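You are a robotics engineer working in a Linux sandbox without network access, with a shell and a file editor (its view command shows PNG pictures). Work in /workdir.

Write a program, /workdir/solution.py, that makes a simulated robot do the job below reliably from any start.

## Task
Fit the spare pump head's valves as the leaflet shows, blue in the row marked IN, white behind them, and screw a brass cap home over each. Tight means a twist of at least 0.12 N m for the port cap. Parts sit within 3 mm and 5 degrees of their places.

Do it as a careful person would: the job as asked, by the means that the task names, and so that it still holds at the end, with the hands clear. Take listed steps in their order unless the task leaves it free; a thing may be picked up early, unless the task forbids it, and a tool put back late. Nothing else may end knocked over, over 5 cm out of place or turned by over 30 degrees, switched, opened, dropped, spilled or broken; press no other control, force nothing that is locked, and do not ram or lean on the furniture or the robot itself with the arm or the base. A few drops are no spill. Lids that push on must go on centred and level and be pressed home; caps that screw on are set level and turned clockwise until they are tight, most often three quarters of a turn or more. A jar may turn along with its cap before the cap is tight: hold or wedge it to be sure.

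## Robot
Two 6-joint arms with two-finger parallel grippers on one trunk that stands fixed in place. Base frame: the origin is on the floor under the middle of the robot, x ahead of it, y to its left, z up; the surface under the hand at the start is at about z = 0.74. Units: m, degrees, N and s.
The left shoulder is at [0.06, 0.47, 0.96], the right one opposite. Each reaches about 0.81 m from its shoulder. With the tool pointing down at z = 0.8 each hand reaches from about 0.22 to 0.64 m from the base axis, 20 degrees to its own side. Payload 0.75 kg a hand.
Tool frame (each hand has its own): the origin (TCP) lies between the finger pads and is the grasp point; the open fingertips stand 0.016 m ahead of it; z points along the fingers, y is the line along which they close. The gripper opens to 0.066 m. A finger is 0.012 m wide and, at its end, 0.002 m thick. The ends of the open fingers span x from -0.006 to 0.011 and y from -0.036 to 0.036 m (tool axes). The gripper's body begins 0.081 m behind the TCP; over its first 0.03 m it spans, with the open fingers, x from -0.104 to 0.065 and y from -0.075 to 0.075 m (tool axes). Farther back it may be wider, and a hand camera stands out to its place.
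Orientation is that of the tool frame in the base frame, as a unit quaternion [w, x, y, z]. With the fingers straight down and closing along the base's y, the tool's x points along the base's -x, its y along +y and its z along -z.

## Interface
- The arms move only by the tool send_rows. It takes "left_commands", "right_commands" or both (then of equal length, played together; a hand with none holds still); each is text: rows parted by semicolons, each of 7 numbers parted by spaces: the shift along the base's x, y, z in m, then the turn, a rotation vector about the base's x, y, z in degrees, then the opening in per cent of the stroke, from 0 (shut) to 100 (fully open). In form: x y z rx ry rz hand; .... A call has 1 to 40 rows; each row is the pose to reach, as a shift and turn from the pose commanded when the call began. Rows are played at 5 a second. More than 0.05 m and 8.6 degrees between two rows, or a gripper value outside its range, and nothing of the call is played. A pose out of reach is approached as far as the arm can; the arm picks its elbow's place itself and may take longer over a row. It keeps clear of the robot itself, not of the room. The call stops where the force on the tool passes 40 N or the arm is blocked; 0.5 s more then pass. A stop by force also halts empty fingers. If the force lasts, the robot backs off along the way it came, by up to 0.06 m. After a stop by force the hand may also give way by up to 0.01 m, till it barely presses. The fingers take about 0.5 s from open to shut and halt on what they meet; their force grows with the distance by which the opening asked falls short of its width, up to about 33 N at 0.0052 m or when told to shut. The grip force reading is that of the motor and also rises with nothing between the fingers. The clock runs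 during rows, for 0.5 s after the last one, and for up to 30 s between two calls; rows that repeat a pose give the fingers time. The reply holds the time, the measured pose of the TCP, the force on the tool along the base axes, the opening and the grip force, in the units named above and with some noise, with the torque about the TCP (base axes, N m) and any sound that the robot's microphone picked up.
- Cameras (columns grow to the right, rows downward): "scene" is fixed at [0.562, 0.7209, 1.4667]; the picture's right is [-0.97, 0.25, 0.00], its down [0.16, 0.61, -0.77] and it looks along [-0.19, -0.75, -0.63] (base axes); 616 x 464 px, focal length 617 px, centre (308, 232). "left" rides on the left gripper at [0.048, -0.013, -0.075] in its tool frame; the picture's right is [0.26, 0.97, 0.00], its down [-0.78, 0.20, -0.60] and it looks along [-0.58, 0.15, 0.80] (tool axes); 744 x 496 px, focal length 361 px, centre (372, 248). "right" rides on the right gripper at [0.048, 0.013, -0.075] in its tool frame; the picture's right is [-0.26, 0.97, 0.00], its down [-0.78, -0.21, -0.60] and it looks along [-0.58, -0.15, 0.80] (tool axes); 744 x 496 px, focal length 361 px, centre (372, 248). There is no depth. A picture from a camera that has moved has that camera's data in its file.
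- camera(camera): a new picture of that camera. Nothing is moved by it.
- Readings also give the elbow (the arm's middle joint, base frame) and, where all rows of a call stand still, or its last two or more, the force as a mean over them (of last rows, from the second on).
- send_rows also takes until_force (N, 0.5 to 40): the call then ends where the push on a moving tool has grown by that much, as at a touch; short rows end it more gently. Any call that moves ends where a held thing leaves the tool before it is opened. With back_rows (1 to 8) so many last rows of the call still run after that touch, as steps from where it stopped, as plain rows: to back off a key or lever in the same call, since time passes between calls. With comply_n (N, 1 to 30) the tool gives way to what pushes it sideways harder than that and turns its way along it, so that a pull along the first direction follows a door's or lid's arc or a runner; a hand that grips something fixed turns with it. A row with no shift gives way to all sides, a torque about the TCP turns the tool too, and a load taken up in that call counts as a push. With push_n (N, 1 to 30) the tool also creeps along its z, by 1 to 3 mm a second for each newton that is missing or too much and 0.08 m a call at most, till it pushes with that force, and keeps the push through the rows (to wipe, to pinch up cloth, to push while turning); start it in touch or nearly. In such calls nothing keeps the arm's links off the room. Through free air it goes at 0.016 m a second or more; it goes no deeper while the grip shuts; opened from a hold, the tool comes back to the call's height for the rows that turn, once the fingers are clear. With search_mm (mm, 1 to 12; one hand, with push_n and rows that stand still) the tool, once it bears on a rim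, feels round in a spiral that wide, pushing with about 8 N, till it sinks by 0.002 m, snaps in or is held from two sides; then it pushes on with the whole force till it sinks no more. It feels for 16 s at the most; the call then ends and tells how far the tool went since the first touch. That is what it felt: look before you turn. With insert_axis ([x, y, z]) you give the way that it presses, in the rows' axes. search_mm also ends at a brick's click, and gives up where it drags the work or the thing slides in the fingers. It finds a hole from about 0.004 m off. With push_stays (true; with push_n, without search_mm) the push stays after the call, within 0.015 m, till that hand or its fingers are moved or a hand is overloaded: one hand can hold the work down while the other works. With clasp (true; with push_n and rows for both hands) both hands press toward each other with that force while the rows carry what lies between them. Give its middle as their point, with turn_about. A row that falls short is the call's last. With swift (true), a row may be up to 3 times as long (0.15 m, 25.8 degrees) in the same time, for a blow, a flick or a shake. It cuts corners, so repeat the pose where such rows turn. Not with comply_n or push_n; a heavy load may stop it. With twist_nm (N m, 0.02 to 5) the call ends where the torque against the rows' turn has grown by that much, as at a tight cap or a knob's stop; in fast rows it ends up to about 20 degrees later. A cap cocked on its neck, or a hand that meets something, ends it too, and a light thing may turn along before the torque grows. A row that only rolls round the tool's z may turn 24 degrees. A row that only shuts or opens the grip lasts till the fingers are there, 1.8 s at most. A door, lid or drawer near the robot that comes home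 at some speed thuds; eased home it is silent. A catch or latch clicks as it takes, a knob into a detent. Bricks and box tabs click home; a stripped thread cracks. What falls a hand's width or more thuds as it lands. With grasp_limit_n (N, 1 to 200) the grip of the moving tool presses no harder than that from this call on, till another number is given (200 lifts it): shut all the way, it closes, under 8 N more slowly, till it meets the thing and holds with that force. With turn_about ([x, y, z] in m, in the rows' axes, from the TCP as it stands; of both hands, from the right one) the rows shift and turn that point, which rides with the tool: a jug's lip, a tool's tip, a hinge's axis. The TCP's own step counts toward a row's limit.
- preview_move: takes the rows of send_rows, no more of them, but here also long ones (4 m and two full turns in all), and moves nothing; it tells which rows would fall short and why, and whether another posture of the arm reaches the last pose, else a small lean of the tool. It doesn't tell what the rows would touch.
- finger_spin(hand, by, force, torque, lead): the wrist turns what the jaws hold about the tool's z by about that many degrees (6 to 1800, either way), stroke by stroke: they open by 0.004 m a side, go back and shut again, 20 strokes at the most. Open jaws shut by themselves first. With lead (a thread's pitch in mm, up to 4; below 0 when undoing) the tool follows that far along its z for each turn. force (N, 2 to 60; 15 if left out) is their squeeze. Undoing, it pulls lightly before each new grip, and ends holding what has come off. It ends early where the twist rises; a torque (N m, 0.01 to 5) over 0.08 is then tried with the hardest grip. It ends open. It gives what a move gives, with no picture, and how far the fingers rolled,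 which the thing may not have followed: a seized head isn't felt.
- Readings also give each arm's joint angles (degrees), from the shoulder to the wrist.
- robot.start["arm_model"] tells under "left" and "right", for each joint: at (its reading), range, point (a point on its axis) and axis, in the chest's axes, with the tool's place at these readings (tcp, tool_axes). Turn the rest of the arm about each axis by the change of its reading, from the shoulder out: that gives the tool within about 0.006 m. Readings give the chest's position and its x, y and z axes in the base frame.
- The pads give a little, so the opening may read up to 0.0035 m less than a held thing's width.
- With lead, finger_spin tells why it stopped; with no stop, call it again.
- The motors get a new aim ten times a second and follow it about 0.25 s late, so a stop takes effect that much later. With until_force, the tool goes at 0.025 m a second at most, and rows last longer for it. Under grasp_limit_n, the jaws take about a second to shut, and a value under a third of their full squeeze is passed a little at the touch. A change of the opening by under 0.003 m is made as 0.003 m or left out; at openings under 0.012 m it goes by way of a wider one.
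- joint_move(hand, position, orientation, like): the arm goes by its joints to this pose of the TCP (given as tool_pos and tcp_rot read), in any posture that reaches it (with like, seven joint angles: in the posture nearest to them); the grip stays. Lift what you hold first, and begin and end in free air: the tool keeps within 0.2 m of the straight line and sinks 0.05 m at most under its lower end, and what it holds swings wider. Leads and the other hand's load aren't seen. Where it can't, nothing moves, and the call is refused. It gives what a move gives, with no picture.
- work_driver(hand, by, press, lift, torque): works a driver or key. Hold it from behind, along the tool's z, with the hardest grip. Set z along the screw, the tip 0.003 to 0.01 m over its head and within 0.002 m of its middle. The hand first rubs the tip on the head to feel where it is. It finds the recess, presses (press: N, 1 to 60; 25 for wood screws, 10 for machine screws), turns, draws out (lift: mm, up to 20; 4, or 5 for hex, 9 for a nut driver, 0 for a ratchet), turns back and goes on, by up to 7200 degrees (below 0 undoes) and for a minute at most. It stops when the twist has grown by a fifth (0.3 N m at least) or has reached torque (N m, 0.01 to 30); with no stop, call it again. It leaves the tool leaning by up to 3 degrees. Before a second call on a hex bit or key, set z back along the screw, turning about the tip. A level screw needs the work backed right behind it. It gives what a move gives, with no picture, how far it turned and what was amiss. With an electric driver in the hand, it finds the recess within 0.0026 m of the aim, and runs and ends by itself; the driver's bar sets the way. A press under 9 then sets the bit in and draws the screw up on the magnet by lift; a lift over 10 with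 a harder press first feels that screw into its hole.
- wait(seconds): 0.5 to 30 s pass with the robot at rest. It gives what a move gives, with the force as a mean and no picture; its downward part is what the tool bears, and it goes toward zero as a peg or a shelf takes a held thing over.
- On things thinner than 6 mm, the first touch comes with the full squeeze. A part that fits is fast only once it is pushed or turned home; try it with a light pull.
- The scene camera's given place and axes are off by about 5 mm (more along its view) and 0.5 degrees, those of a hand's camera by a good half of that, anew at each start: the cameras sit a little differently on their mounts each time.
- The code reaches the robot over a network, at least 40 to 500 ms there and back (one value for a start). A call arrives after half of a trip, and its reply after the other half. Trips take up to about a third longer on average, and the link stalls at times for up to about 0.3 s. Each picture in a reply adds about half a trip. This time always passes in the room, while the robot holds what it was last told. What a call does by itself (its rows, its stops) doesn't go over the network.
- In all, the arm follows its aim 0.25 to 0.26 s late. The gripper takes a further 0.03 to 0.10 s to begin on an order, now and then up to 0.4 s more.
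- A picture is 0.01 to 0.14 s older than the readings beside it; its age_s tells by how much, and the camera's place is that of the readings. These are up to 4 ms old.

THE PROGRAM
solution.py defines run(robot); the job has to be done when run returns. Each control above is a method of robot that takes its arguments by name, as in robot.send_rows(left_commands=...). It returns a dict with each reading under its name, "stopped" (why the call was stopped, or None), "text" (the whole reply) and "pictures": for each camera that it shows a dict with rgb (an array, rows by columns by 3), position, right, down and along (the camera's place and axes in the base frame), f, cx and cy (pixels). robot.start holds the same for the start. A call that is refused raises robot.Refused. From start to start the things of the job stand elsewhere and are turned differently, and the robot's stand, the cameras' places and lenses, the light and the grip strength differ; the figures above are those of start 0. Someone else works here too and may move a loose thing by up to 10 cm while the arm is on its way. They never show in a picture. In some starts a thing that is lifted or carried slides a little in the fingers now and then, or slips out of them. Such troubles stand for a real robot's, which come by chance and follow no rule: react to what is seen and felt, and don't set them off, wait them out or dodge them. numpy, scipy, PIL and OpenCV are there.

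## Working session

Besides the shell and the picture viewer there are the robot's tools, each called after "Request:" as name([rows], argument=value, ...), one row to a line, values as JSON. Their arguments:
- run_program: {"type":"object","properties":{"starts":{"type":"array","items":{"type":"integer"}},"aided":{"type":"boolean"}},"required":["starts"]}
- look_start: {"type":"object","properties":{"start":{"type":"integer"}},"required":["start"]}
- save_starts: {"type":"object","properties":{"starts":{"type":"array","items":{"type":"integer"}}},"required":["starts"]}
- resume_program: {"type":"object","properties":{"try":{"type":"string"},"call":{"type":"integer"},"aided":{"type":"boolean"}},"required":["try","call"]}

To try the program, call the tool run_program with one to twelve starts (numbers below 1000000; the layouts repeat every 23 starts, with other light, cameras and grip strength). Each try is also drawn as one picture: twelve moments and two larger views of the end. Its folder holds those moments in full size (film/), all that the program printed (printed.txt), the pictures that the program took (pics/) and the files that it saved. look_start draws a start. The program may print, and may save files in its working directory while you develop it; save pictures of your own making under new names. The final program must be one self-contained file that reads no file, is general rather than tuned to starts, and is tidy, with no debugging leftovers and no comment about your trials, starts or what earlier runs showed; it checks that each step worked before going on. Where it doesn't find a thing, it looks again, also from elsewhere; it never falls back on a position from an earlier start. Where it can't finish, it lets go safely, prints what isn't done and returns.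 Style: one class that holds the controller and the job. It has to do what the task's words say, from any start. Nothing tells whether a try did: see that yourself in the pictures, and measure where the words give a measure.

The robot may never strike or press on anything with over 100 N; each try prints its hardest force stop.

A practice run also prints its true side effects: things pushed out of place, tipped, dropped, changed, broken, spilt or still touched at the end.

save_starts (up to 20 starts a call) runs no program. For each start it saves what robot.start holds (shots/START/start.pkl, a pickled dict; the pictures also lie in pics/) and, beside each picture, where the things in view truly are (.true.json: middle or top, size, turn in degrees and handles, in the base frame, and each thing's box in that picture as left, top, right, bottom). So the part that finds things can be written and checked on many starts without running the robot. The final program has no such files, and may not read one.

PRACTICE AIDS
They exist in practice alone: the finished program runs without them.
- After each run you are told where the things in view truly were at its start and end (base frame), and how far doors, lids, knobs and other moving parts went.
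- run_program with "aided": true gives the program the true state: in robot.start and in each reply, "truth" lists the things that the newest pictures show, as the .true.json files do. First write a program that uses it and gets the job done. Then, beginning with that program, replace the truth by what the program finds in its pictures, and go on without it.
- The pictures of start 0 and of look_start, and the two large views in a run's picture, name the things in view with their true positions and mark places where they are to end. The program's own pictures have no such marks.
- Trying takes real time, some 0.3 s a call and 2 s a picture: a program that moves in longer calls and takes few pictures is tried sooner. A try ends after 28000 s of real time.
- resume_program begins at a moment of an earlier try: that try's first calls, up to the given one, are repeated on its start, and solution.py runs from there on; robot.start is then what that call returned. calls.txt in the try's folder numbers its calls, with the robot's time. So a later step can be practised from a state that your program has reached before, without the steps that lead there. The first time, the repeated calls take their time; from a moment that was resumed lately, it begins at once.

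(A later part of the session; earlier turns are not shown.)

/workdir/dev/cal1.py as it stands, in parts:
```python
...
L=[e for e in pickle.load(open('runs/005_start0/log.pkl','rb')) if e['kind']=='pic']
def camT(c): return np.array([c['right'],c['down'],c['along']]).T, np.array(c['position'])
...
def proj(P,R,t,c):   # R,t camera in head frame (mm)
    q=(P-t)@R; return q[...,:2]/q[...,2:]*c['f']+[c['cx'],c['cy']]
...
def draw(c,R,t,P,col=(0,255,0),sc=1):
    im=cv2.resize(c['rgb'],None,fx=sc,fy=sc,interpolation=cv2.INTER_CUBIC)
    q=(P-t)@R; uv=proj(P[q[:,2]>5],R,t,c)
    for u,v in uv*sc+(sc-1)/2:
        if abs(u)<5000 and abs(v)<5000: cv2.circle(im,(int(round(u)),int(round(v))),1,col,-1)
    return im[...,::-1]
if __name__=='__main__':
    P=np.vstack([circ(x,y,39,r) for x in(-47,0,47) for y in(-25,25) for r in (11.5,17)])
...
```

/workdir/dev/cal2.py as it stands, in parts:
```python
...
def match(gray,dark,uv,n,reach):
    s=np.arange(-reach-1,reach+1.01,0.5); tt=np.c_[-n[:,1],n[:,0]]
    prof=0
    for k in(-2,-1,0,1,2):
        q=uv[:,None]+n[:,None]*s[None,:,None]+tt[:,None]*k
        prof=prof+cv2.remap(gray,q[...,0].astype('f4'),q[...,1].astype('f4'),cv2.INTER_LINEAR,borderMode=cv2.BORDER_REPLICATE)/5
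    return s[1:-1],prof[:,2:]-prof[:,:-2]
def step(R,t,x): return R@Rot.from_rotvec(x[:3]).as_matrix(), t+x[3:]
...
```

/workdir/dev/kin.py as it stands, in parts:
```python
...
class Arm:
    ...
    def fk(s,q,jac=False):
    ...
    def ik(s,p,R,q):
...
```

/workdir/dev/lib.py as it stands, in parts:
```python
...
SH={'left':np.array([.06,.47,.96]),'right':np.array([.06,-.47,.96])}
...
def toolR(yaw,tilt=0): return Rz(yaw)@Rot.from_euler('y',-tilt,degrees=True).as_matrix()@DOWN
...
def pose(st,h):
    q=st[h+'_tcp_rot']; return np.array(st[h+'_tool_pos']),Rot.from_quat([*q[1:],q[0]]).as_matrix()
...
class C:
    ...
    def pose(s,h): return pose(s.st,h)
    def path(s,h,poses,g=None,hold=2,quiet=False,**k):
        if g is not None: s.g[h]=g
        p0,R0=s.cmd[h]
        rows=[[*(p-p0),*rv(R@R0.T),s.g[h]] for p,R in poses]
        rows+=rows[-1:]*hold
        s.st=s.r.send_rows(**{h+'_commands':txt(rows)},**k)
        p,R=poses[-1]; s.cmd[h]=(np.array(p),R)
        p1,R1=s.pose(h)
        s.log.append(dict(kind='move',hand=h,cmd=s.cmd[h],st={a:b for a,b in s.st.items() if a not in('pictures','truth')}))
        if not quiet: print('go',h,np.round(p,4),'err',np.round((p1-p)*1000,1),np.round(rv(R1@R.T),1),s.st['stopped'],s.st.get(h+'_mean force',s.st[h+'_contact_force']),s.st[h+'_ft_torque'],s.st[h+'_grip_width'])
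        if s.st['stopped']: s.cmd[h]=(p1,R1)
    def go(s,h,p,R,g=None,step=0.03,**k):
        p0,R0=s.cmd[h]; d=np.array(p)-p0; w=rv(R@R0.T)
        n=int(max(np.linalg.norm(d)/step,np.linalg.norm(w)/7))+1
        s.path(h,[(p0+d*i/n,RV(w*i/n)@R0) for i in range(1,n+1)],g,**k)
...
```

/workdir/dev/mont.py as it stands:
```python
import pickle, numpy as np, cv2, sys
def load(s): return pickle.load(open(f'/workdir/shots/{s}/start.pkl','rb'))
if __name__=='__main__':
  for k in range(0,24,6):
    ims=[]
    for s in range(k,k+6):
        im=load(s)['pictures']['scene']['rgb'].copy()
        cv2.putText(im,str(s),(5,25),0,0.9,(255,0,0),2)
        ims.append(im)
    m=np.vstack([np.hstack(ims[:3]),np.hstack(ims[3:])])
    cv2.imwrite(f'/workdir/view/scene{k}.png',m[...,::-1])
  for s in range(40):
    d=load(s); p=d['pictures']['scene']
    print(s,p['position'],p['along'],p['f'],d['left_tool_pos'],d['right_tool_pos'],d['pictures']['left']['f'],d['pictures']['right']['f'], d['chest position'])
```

View /workdir/view/a.png

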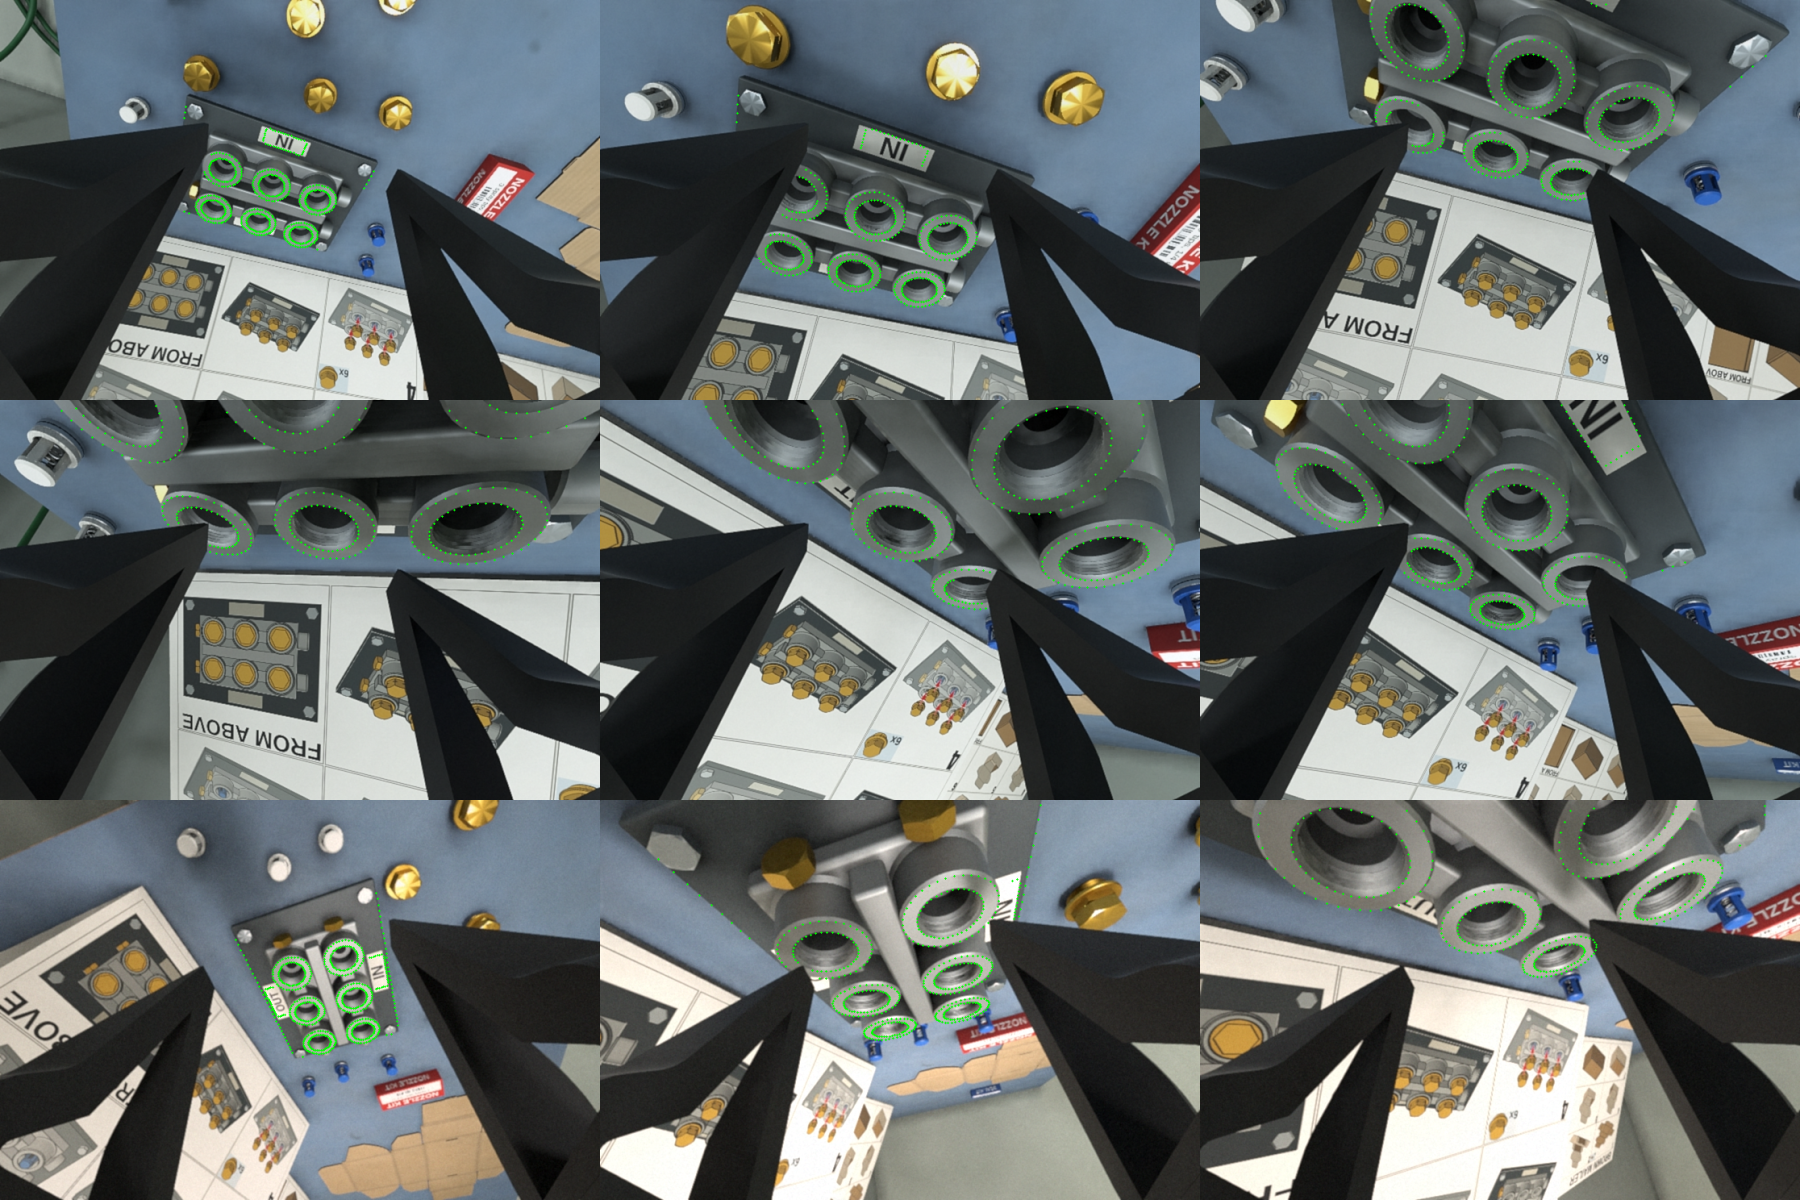

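```bash
cd /workdir; cat > dev/cal4.py <<'E'
import sys,cv2; sys.path.insert(0,'/workdir/dev')
from cal3 import *
from kin import *; from mont import load
g,poses=pickle.load(open('dev/cal3.pkl','rb')); s=48/47
poses=[(R,(t-[0,0,g['zr']])*s+[0,0,38]) for R,t in poses]
pickle.dump(poses,open('dev/poses5.pkl','wb'))
def rect(i,z,sc=4):
    c=L[i]['pic']; X,Y=np.meshgrid(np.arange(-110,110,1/sc),np.arange(80,-80,-1/sc)); P=np.dstack([X,Y,X*0+z])
    uv=(proj(P,*poses[i],c)-.5).astype('f4'); im=cv2.remap(c['rgb'],uv[...,0],uv[...,1],cv2.INTER_CUBIC)
    for x in range(-110,110,10): im[::3,(x+110)*sc]=(255,0,0) if x%50==0 else (0,255,0)
    for y in range(-70,81,10): im[(80-y)*sc,::3]=(255,0,0) if y%50==0 else (0,255,0)
    return im[...,::-1]
cv2.imwrite('view/a.png',np.vstack([np.hstack([rect(2,6),rect(28,6)])]))
S=load(0)
for h in SH:
    a=Arm(S,h); idx=[i for i in range(1,len(L)) if L[i]['cam']==h and i not in(17,18)]
    data=[]
    for i in idx:
        st=L[i]['st']; p,R=pose(st,h); Rc,tc=camT(L[i]['pic'])
        Rm,tm=(R.T@Rc,R.T@(tc-p)); data.append([p,R,np.array(st[h+'_joint angles'])[J],Rm,tm,Rc,tc])
    Rm=Rot.from_matrix([d[3] for d in data]).mean().as_matrix(); tm=np.mean([d[4] for d in data],0)
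    print(h,'mount',Rm.round(5).tolist(),tm.round(5).tolist())
    Q=[a.ik(d[6]-d[5]@Rm.T@tm,d[5]@Rm.T,d[2]) for d in data]
    def f(x,show=False):
        out=[]
        for q,i in zip(Q,idx):
            p,R,Jm,Pj=a.fk(q,True)
            w=Pj[4]; cg=p-R[:,2]*.1
            tau=np.array([np.cross(cg-Pj[j],[0,0,-1])@Jm[3:,j] for j in range(6)])
            p,R=a.fk(q+x[:6]+tau*x[6:12]/np.array([1,.5,.3,.1,.1,.1]))
            Rc=R@RV(x[12:15])@Rm; tc=p+R@(tm+x[15:18]/1000)
            Rh=Rz(-135+x[20]); Hh=H+[x[18]/1000,x[19]/1000,0]
            r=np.r_[rv(Rh@poses[i][0]@Rc.T)/.1,(Rh@poses[i][1]+(Hh-tc)*1000)/.3]; out.append(r)
            if show: print(i,(r*([.1]*3+[.3]*3)))
        return np.r_[np.concatenate(out),x/np.array([1,1,1,2,2,3, 1,1,1,1,1,1, .3,.3,.3,2,2,2,10,10,3])]
    r=least_squares(f,np.zeros(21)); print(h,r.x); f(r.x,True)
E
python3 dev/cal4.py
```

```text
left mount [[0.25556, -0.77598, -0.57667], [0.96679, 0.20497, 0.15264], [-0.00025, -0.59653, 0.80259]] [0.0484, -0.01269, -0.0747]
left [-0.24  0.56  0.2   1.66 -0.91  3.25 -0.   -0.43 -0.04  0.3   0.31 -0.   -0.01 -0.06 -0.02  2.47 -1.4   2.22 -0.   -2.47 -0.48]
1 [ 0.07  0.04 -0.01 -0.03 -0.28  0.2 ]
2 [-0.06 -0.03 -0.   -0.41  0.34 -0.29]
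3 [ 0.04  0.06 -0.03  0.17  0.02  0.12]
4 [ 0.02 -0.14  0.04 -0.32 -0.15  0.04]
5 [ 0.12 -0.16  0.03 -0.17 -0.43 -0.32]
6 [ 0.01 -0.11  0.   -0.31 -0.13 -0.16]
7 [ 0.04  0.02  0.    0.01 -0.15  0.1 ]
8 [ 0.01  0.   -0.01 -0.13  0.21  0.05]
9 [-0.08  0.04 -0.03  0.29  0.23 -0.14]
10 [ 0.02  0.06 -0.02  0.03  0.05  0.12]
11 [-0.01  0.01 -0.06 -0.08  0.16 -0.17]
12 [-0.02  0.05 -0.01 -0.4   0.25  0.55]
13 [-0.01  0.01 -0.04  0.2   0.22 -0.18]
14 [-0.01 -0.01 -0.02  0.08 -0.03  0.07]
15 [-0.16  0.03 -0.04  0.39  0.02 -0.22]
16 [-0.05  0.04 -0.04  0.19 -0.14  0.1 ]
19 [ 0.02  0.04  0.06 -0.   -0.01 -0.17]
20 [ 0.03  0.02 -0.01  0.12 -0.27  0.27]
21 [-0.03 -0.05  0.02  0.12 -0.03 -0.15]
22 [ 0.03  0.04 -0.01  0.05  0.15 -0.03]
23 [ 0.01  0.02  0.    0.07  0.14 -0.05]
24 [-0.    0.03  0.01  0.19 -0.1   0.1 ]
25 [-0.01  0.02 -0.    0.17 -0.02  0.12]
26 [ 0.01  0.01  0.01 -0.21 -0.07  0.01]
right mount [[-0.25637, -0.77514, -0.57743], [0.96658, -0.20593, -0.15271], [-0.00054, -0.59728, 0.80203]] [0.04847, 0.01265, -0.0747]
right [-0.24  0.96 -0.49  1.92 -1.13  2.41  0.   -1.04  0.67  0.74  0.58 -0.   -0.13  0.03  0.01  1.17  1.3   1.7   2.35  5.64  0.08]
27 [ 0.11 -0.2   0.   -0.18 -0.09 -1.42]
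28 [ 0.01  0.01 -0.01 -0.07 -0.16 -0.05]
29 [-0.06 -0.06 -0.01  0.25  0.52  0.79]
30 [0.02 0.01 0.   0.15 0.17 0.55]
31 [ 0.04  0.02  0.02 -0.   -0.14 -0.14]
32 [-0.19 -0.03 -0.02 -0.51  0.49 -0.02]
33 [-0.04  0.02  0.01  0.14  0.15  0.21]
34 [ 0.13  0.15  0.04  0.27 -0.66 -0.28]
35 [-0.03  0.08  0.01  0.06 -0.23 -0.01]
36 [-0.08  0.14 -0.02 -0.1  -0.05  0.33]
```

View /workdir/view/a.png

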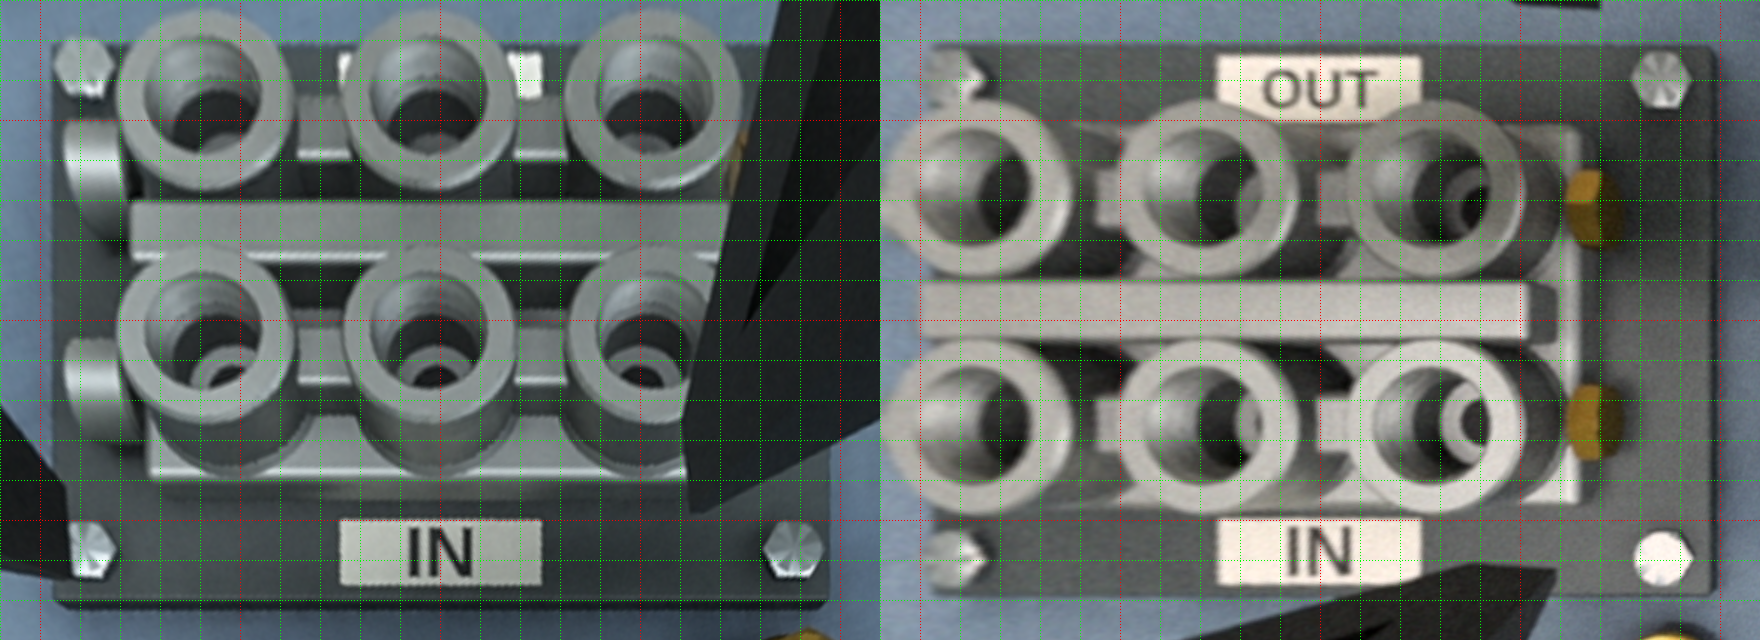

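```bash
cd /workdir
cat > dev/f1.py <<'E'
import sys,cv2; sys.path.insert(0,'/workdir/dev')
from cal1 import *
from mont import load
a=L[22]['pic']['rgb']; b=L[24]['pic']['rgb']; c=load(9)['pictures']['left']['rgb']; d=L[26]['pic']['rgb']
def br(im): 
    im=(np.clip(im/160.,0,1)**.55*255).astype('u1'); return cv2.resize(im,None,fx=1.2,fy=1.2,interpolation=cv2.INTER_CUBIC)
cv2.imwrite('view/a.png',np.vstack([np.hstack([br(c),br(b)]),np.hstack([br(d),br(load(4)['pictures']['left']['rgb'])])])[...,::-1])
E
python3 dev/f1.py
```

```text
(no output)
```

View /workdir/view/a.png

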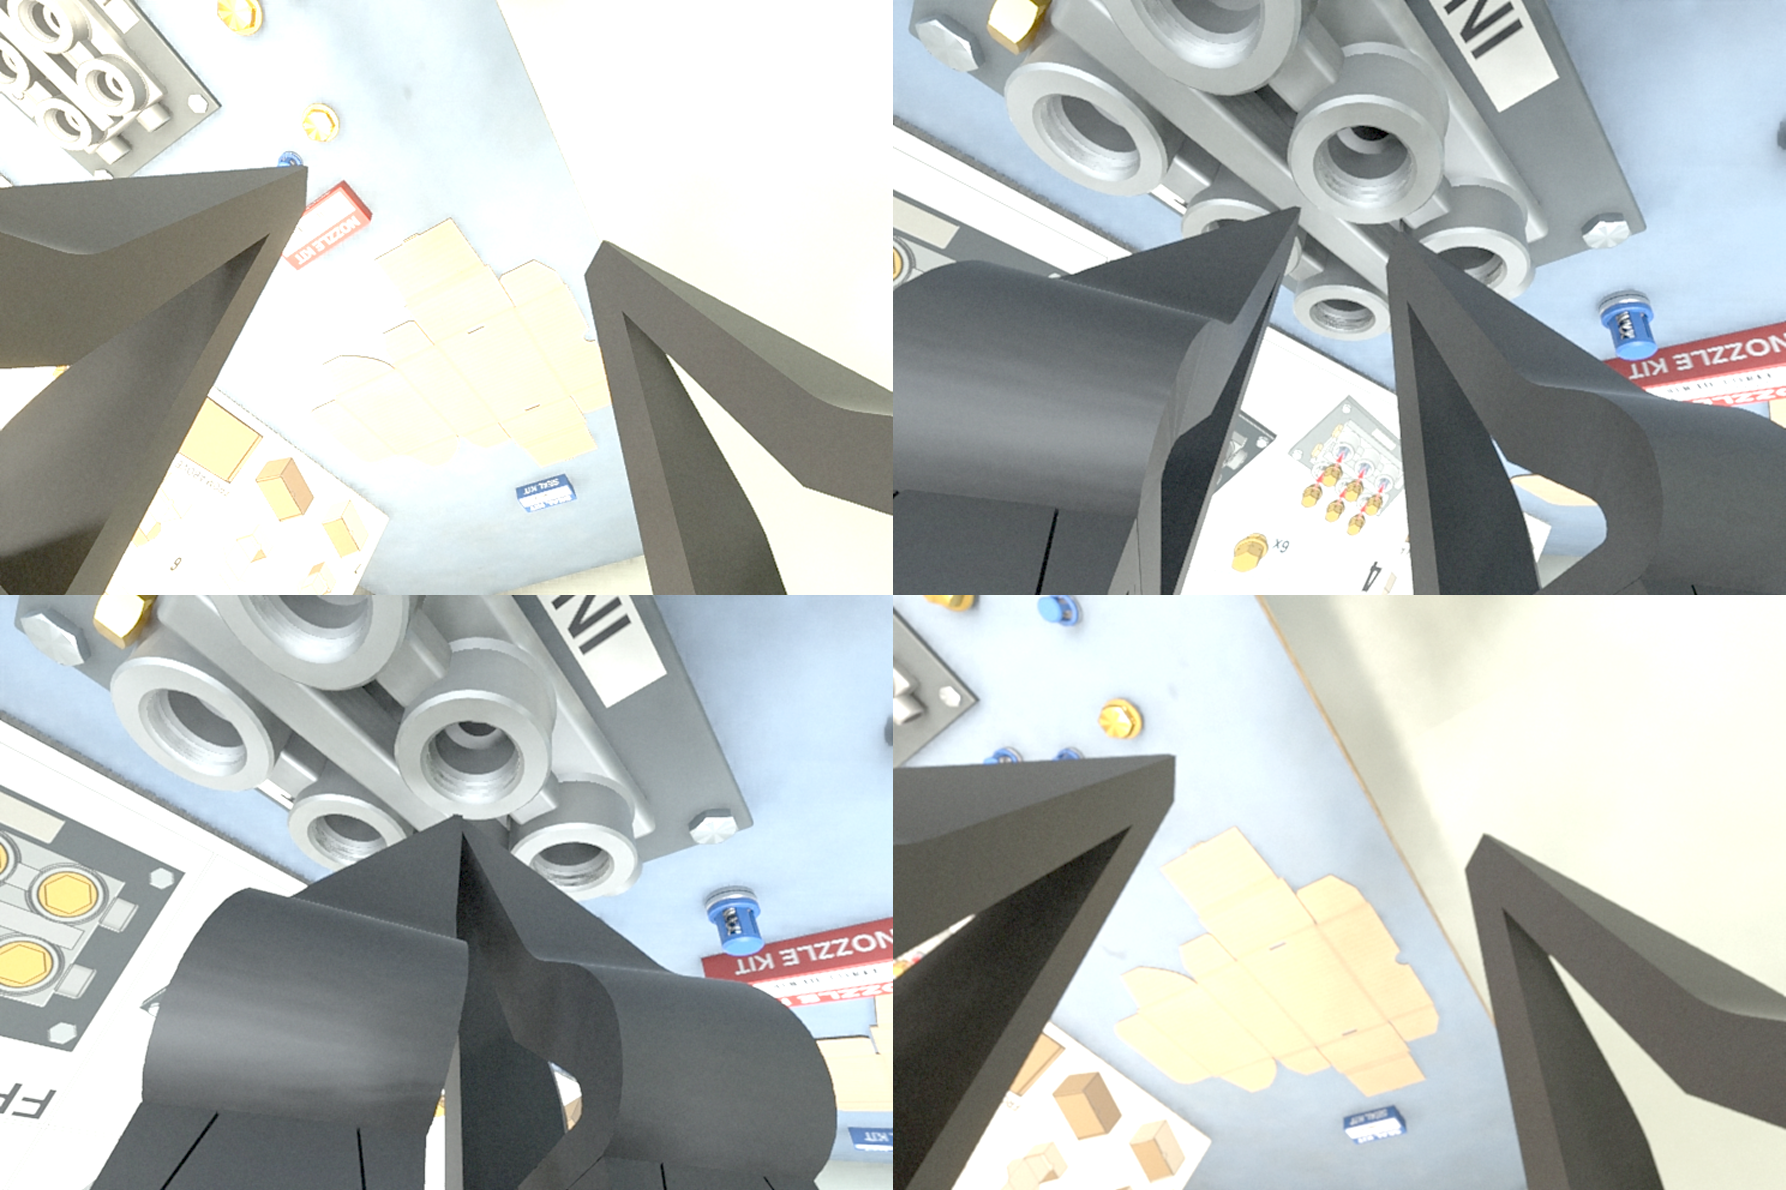

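```bash
cd /workdir; cat > dev/f2.py <<'E'
import sys,cv2; sys.path.insert(0,'/workdir/dev')
from cal1 import *
from mont import load
# mean mount
D=[load(s) for s in range(40)]
M={}
for h in SH:
    Rs=[];ts=[]
    for d in D:
        p,R=pose(d,h); Rc,tc=camT(d['pictures'][h]); Rs.append(R.T@Rc); ts.append(R.T@(tc-p))
    M[h]=(Rot.from_matrix(Rs).mean().as_matrix(),np.mean(ts,0)*1000); print(h,M[h][0].round(4).tolist(),M[h][1])
def bp(h,u,v,y):
    R,t=M[h]; d=R@[(u-372)/361.1,(v-248)/361.1,1]; return t+d*(y-t[1])/d[1]
def lines(g,w):
    x0,x1,zt,xb,yb,xc,yc,d0,d1=g; out=[]
    for sg in(-1,1):
        s=np.linspace(.08,.92,12)[:,None]; s2=np.linspace(.04,1,24)[:,None]
        for a,b,ss in [([x0,w/2+d0,zt],[x1,w/2+d0,zt],s),([x0,w/2+d0,zt],[xb,w/2+yb,-25],s2),([x1,w/2+d1,zt],[xc,w/2+yc,-15],s2)]:
            a=np.array(a)*[1,sg,1];b=np.array(b)*[1,sg,1]; out.append((a+(b-a)*ss,np.tile((b-a)/np.linalg.norm(b-a),(len(ss),1))))
    return np.vstack([o[0] for o in out]),np.vstack([o[1] for o in out])
if __name__=='__main__':
  for s,pts in [(9,[(255,139),(255,172),(90,496),(503,200),(488,226),(545,496),(744,325)]),(4,[(235,133),(235,168),(50,496),(494,199),(478,228),(531,496),(744,333)])]:
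    print([bp('left',u,v,-33 if i<3 else 33).round(1) for i,(u,v) in enumerate(pts)])
  from cal2 import match,step
  items=[(h,d['pictures'][h],d[h+'_grip_width']*1000,(s,h)) for s,d in enumerate(D) for h in SH]
  items+=[('left',L[i]['pic'],L[i]['st']['left_grip_width']*1000,(0,'left')) for i in (23,24,25,20)]
  keys=sorted({it[3] for it in items}); X={k:np.zeros(6) for k in keys}
  g=np.array([-6,6,15.5,-13,0,22,10,0,1.5])
  def pr(h,c,x,g,w):
    P,T=lines(g,w); R,t=step(*M[h],x); uv=proj(P,R,t,c)-.5; tt=proj(P+T*.01,R,t,c)-.5-uv; tt/=np.linalg.norm(tt,axis=1)[:,None]
    return uv,np.c_[tt[:,1],-tt[:,0]]*np.repeat([1,-1,-1,-1,1,1],[12,24,24,12,24,24])[:,None]
  pri=np.array([.004]*3+[2.]*3)
  for reach in (30,15,8,4,3):
    obs=[]
    for h,c,w,k in items:
        gray=cv2.GaussianBlur(np.minimum(c['rgb'].astype('f4').mean(2),400),(0,0),.7)
        uv,n=pr(h,c,X[k],g,w); s,gr=match(np.log(gray+10) if reach>4 else gray,None,uv,n,reach)
        if reach==30 and k==(9,'left'): print(np.sign(gr[np.arange(len(gr)),np.abs(gr).argmax(1)]))
        a=np.abs(gr); j=a[:,1:-1].argmax(1)+1; ii=np.arange(len(j)); pos=s[j]+.25*(a[ii,j-1]-a[ii,j+1])/np.minimum(a[ii,j-1]-2*a[ii,j]+a[ii,j+1],-1e-9)
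        ok=(uv[:,0]>3)&(uv[:,0]<740)&(uv[:,1]<492)&(np.abs(pos)<reach)&(a[ii,j]>(.08 if reach>4 else 6))
        obs.append((uv+n*np.clip(pos,-40,40)[:,None],n,ok))
    def res(i,x,g):
        h,c,w,k=items[i]; q,n,ok=obs[i]; return ((pr(h,c,x,g,w)[0]-q)*n).sum(1)*ok
    for it in range(4):
        N=9+6*len(keys); A=np.zeros((N,N)); b=np.zeros(N); allr=[]
        for i,(h,c,w,k) in enumerate(items):
            r=res(i,X[k],g); Jg=np.array([(res(i,X[k],g+e*1e-4)-r)/1e-4 for e in np.eye(9)]+[(res(i,X[k]+e*1e-6,g)-r)/1e-6 for e in np.eye(6)]).T
            wt=1/(1+(r/(reach/8))**2)/4; id=np.r_[0:9,9+6*keys.index(k)+np.arange(6)]; A[np.ix_(id,id)]+=Jg.T@(Jg*wt[:,None]); b[id]-=Jg.T@(wt*r); allr.append(r[obs[i][2]])
        pp=np.r_[np.full(9,1e-3),np.tile(1/pri**2,len(keys))]; xx=np.r_[g*0,np.concatenate([X[k] for k in keys])]
        d=np.linalg.solve(A+np.diag(pp),b-pp*xx); g=g+d[:9]
        for j,k in enumerate(keys): X[k]=X[k]+d[9+6*j:][:6]
    print(reach,g,np.median(np.abs(np.concatenate(allr))))
  XX=np.array([X[k] for k in keys]); print(np.degrees(XX[:,:3]).std(0),XX[:,3:].std(0),XX[:,3:].mean(0),np.abs(XX[:,3:]).max(0)); print(X[(0,'left')],X[(0,'right')])
  ims=[]
  for i in (18,19,80,81):
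    h,c,w,k=items[i]; ims.append(draw(c,*step(*M[h],X[k]),lines(g,w)[0]))
  cv2.imwrite('view/a.png',np.vstack([np.hstack(ims[:2]),np.hstack(ims[2:])]))
E
time python3 dev/f2.py
```

```text
left [[0.2559, -0.7759, -0.5766], [0.9667, 0.2056, 0.1523], [0.0004, -0.5964, 0.8027]] [ 48.21 -12.76 -74.74]
right [[-0.2563, -0.7756, -0.5768], [0.9666, -0.2055, -0.1532], [0.0003, -0.5968, 0.8024]] [ 48.18  12.72 -74.52]
[array([  9.6, -33. ,  14.4]), array([ -1. , -33. ,  17.2]), array([ -9.2, -33. , -57.5]), array([11.6, 33. , 10.1]), array([ 2.8, 33. , 10.5]), array([-11.5,  33. , -51. ]), array([ 29.8,  33. , -48.8])]
[array([ 17.4, -33. ,  -3. ]), array([  9.2, -33. ,  -2. ]), array([  0.6, -33. , -60.8]), array([ 9.2, 33. , 14.9]), array([-1.2, 33. , 15.3]), array([-15.2,  33. , -49.7]), array([ 29.3,  33. , -49.4])]
[-1. -1. -1. -1. -1. -1. -1. -1. -1. -1. -1. -1. -1. -1. -1. -1. -1. -1. -1. -1. -1. -1. -1. -1. -1. -1. -1. -1. -1. -1. -1. -1. -1. -1. -1. -1.  1.  1.  1.  1.  1.  1.  1.  1.  1.  1.  1.  1.  1.
  1.  1.  1.  1.  1.  1.  1.  1.  1.  1.  1. -1. -1. -1. -1. -1. -1. -1. -1. -1. -1. -1. -1. -1. -1. -1. -1. -1. -1. -1. -1. -1. -1. -1. -1. -1. -1. -1. -1. -1. -1. -1. -1. -1. -1. -1. -1.  1.  1.
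  1.  1.  1.  1.  1.  1.  1.  1.  1.  1.  1.  1.  1.  1.  1.  1.  1.  1.  1.  1.  1.  1.]
30 [ -2.23  10.11  15.64 -15.18   3.33  12.91 -16.34   0.32  25.54] 0.7595372475289954
15 [ -1.86  19.04  15.56 -16.46   3.97   7.8  -32.4   -0.03  48.44] 0.28453961790688637
8 [ -1.79  21.66  15.52 -16.31   3.9    6.47 -35.97  -0.07  55.24] 0.1752964936375127
4 [ -1.76  20.79  15.36 -16.17   3.75   5.39 -38.83  -0.2   52.51] 0.1392428618009603
3 [ -1.73  19.11  15.26 -16.06   3.7    5.69 -38.13  -0.22  47.96] 0.1333828775398714
[0.03 0.04 0.05] [2.3  1.55 2.14] [ 0.    0.39 -0.  ] [7.51 4.09 4.52]
[ 0.    0.    0.    1.47 -1.27 -0.45] [ 0.    0.   -0.    1.38  1.36 -0.98]
real	0m34.308s
user	0m28.955s
sys	0m0.706s
```

View /workdir/view/a.png

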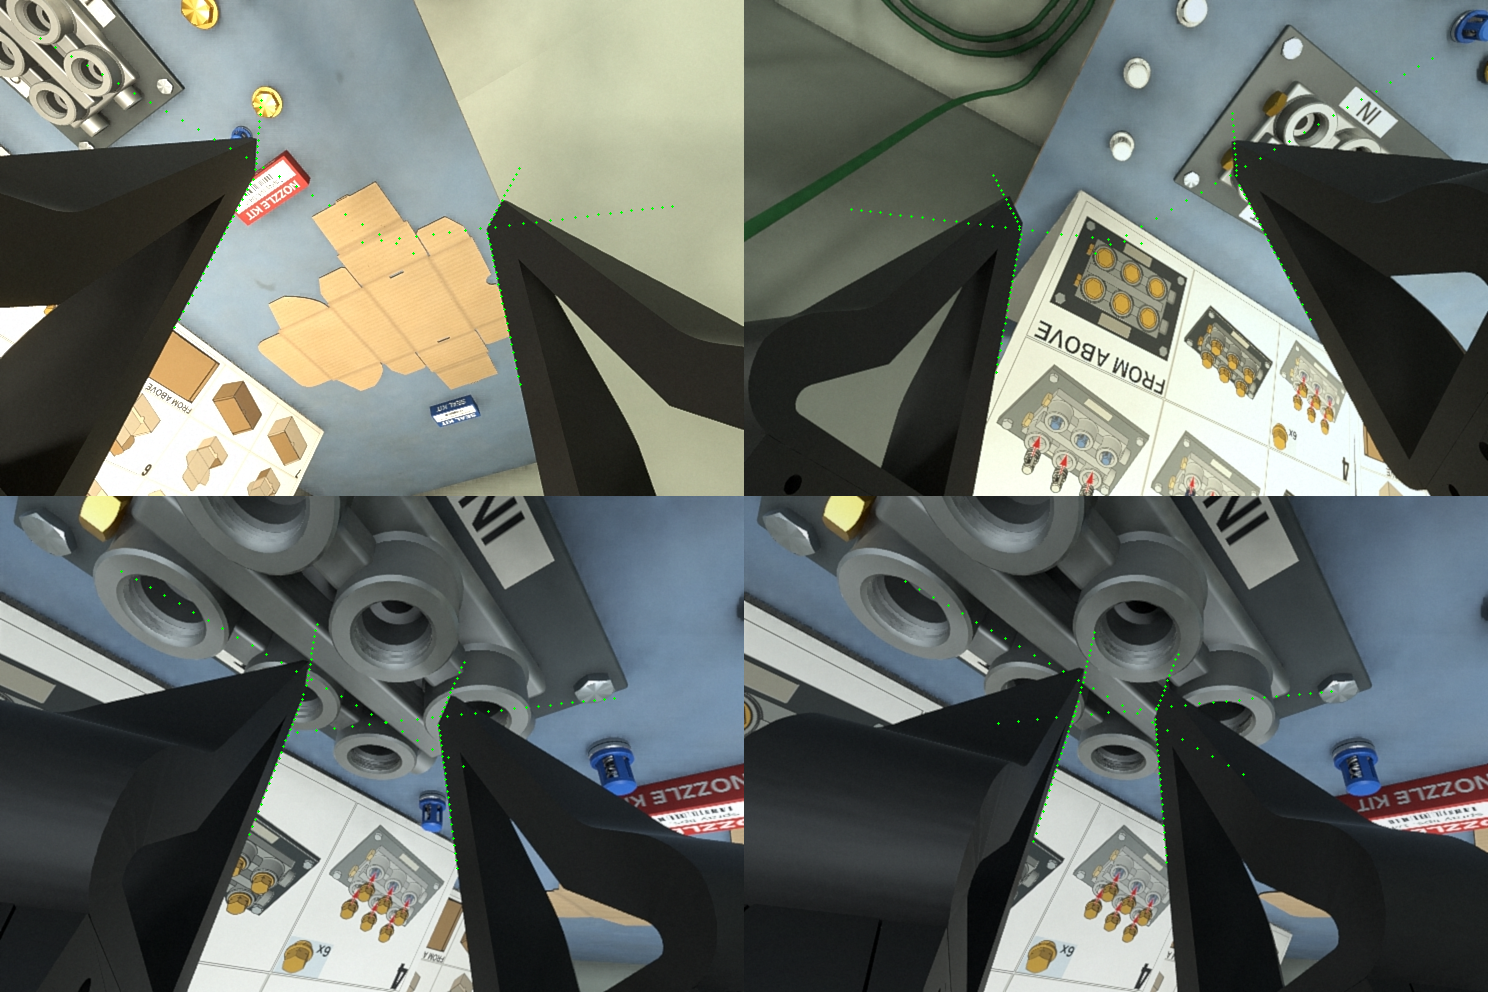

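```bash
cd /workdir; python3 - <<'E'
s=open('dev/f2.py').read()
s=s.replace("g=np.array([-6,6,15.5,-13,0,22,10,0,1.5])","""g=np.array([-1.7,9.7,15.3,-16,3.7,14,14,0,1.5])
  def e0(z):
    gg=g.copy(); gg[[1,5,6]]=z; P,T=lines(gg,66); uv=proj(P,*M['left'],D[0]['pictures']['left'])
    a=uv[36:60]; b=uv[96:120]
    return np.r_[a[:,1]-(148+(250-a[:,0])*.10),b[:,1]-(205+(b[:,0]-498)*.55)]
  g[[1,5,6]]=least_squares(e0,g[[1,5,6]]).x; print(g)""")
s=s.replace("a=np.abs(gr); j=","a=np.maximum(0,gr*np.repeat([-1,-1,1,-1,-1,1],[12,24,24,12,24,24])[:,None]*-1*-1); j=")
s=s.replace("np.repeat([1,-1,-1,-1,1,1],[12,24,24,12,24,24])","np.repeat([1,-1,-1,-1,1,1],[12,24,24,12,24,24])")
s=s.replace("np.full(9,1e-3)","np.full(9,1. if reach>10 else 1e-2)")
open('dev/f2.py','w').write(s)
E
sed -i 's/np.repeat(\[-1,-1,1,-1,-1,1\],\[12,24,24,12,24,24\])\[:,None\]\*-1\*-1/np.repeat([-1,-1,1,-1,-1,1],[12,24,24,12,24,24])[:,None]/' dev/f2.py; python3 dev/f2.py | tail -14
```

```text
right [[-0.2563, -0.7756, -0.5768], [0.9666, -0.2055, -0.1532], [0.0003, -0.5968, 0.8024]] [ 48.18  12.72 -74.52]
[array([  9.6, -33. ,  14.4]), array([ -1. , -33. ,  17.2]), array([ -9.2, -33. , -57.5]), array([11.6, 33. , 10.1]), array([ 2.8, 33. , 10.5]), array([-11.5,  33. , -51. ]), array([ 29.8,  33. , -48.8])]
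[array([ 17.4, -33. ,  -3. ]), array([  9.2, -33. ,  -2. ]), array([  0.6, -33. , -60.8]), array([ 9.2, 33. , 14.9]), array([-1.2, 33. , 15.3]), array([-15.2,  33. , -49.7]), array([ 29.3,  33. , -49.4])]
[ -1.7    7.09  15.3  -16.     3.7   17.55   1.35   0.     1.5 ]
[-1. -1. -1. -1. -1. -1. -1. -1. -1. -1. -1. -1. -1. -1. -1. -1. -1. -1. -1. -1. -1. -1. -1. -1. -1. -1. -1. -1. -1. -1. -1. -1. -1. -1. -1. -1.  1.  1.  1.  1.  1.  1.  1.  1.  1.  1.  1.  1.  1.
  1.  1.  1.  1.  1.  1.  1.  1.  1.  1.  1. -1. -1. -1. -1. -1. -1. -1. -1. -1. -1. -1. -1. -1. -1. -1. -1. -1. -1. -1. -1. -1. -1. -1. -1. -1. -1. -1. -1. -1. -1. -1. -1. -1. -1. -1. -1. -1.  1.
  1.  1.  1.  1.  1.  1.  1.  1.  1.  1.  1.  1.  1.  1.  1.  1.  1.  1.  1.  1.  1.  1.]
30 [ -1.86   7.83  15.31 -16.14   3.87  16.4    6.75   0.03   2.05] 0.25387732018581194
15 [ -1.88   7.92  15.76 -16.1    3.85  15.15  11.55   0.04   1.81] 0.13317726477598837
8 [ -1.88   7.79  15.72 -16.32   3.95  14.22  14.75   0.03   2.23] 0.12354481952628141
4 [ -1.86   7.82  15.63 -16.29   3.84  14.09  15.43  -0.1    2.45] 0.10555607731744682
3 [ -1.8    7.85  15.53 -16.21   3.8   14.1   15.39  -0.13   2.47] 0.10091720301724835
[0.06 0.05 0.14] [2.35 1.57 2.55] [-0.   0.4 -0. ] [7.43 4.03 6.56]
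[ 0.   -0.    0.    1.83 -1.04  1.32] [ 0.    0.   -0.    1.5   1.34 -0.87]
```

View /workdir/view/a.png

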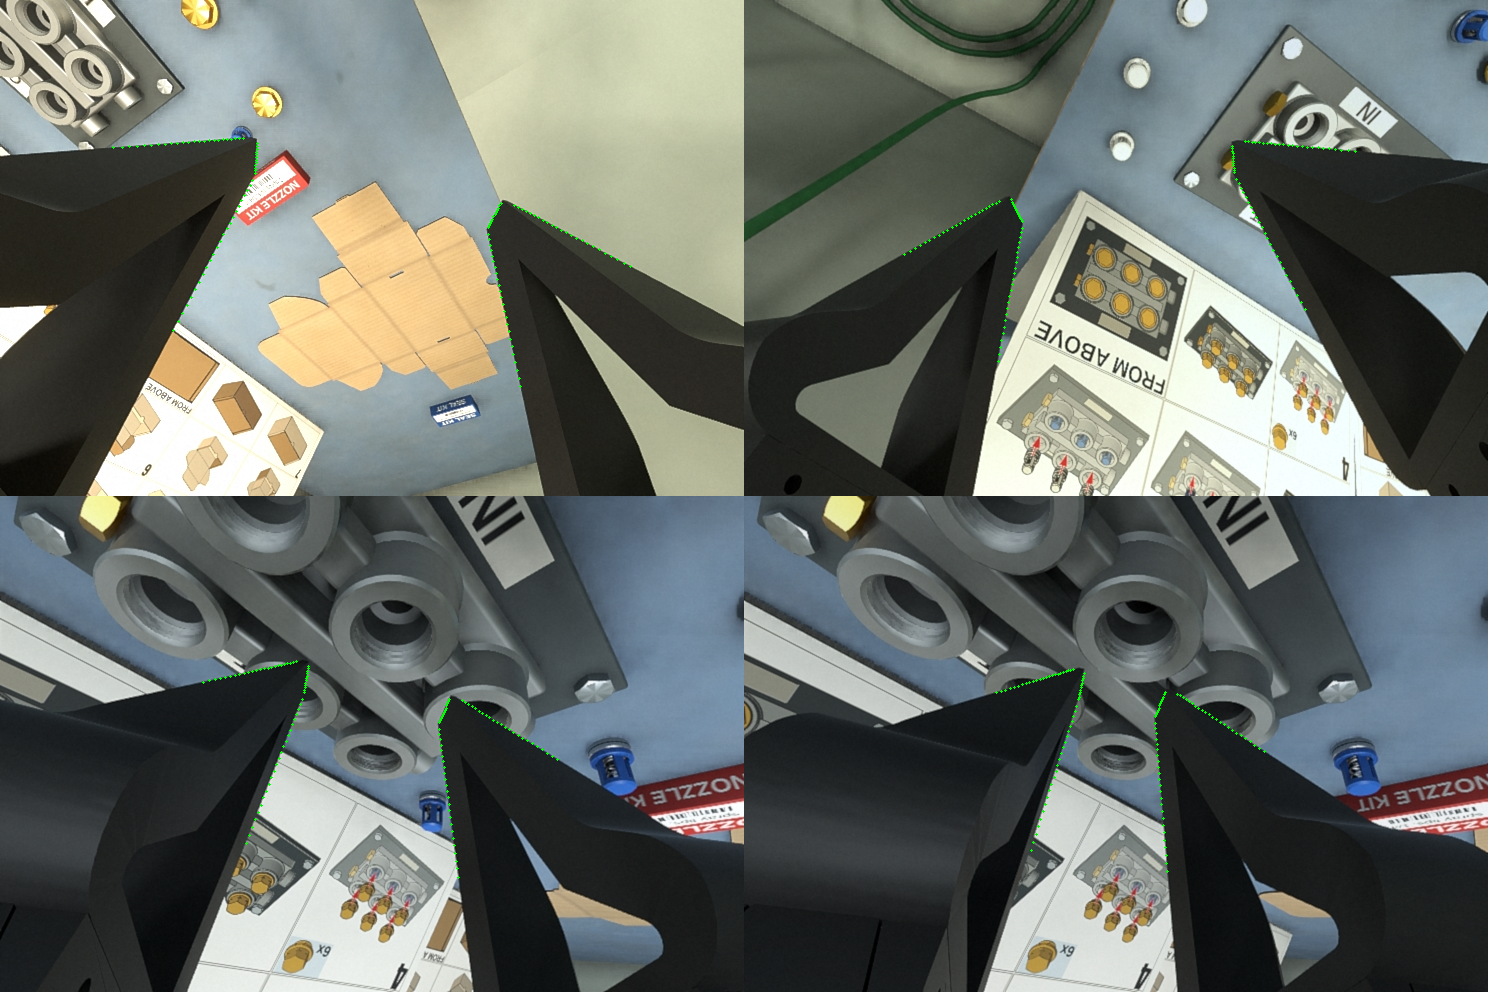

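```bash
cd /workdir
cat > solution.py <<'E'
import sys; sys.path.insert(0,'/workdir/dev')
from lib import *; from kin import *
def run(robot):
    c=C(robot); out=[]
    A={h:Arm(robot.start,h) for h in SH}
    for h,sg in (('right',-1),('left',1)):
        p=np.array([.3,.35*sg,1.0]); R=toolR(-20*sg); q=Rot.from_matrix(R).as_quat()
        c.st=robot.joint_move(hand=h,position=p.tolist(),orientation=[q[3],*q[:3]]); c.cmd[h]=(p,R); print(c.st['text'][-300:])
    for h,sg in (('left',1),('right',-1)):
      a=A[h]
      for p,yaw,t in [([.48,.06*sg,.87],-45*sg,30),([.35,.2*sg,.85],-45*sg,20)]:
        c.go(h,p,toolR(yaw,t))
        q0=a.ik(*c.cmd[h],np.array(c.st[h+'_joint angles'])[J])
        for k in [4,4.3,4.6,3.6,3.0,2.5,2,1.5,1,.8,.6,-3,-2,-1.5,-1,-.5,0,.2,.4,.4,.4]:
            qc=q0+k*np.array([1,-1,1,1,1,1]); c.path(h,[a.fk(qc)],hold=2 if k!=.4 else 6,quiet=True) if abs(np.abs(qc-a.ik(*c.cmd[h],qc)).max())<1.5 else c.go(h,*a.fk(qc),quiet=True)
            qm=a.ik(*c.pose(h),qc); out.append((h,k,qc,qm,c.st['t'],c.st[h+'_contact_force']))
      c.go(h,[.3,.35*sg,1.0],toolR(-20*sg))
    pickle.dump(out,open('fr.pkl','wb'))
E
```

```text
(no output)
```

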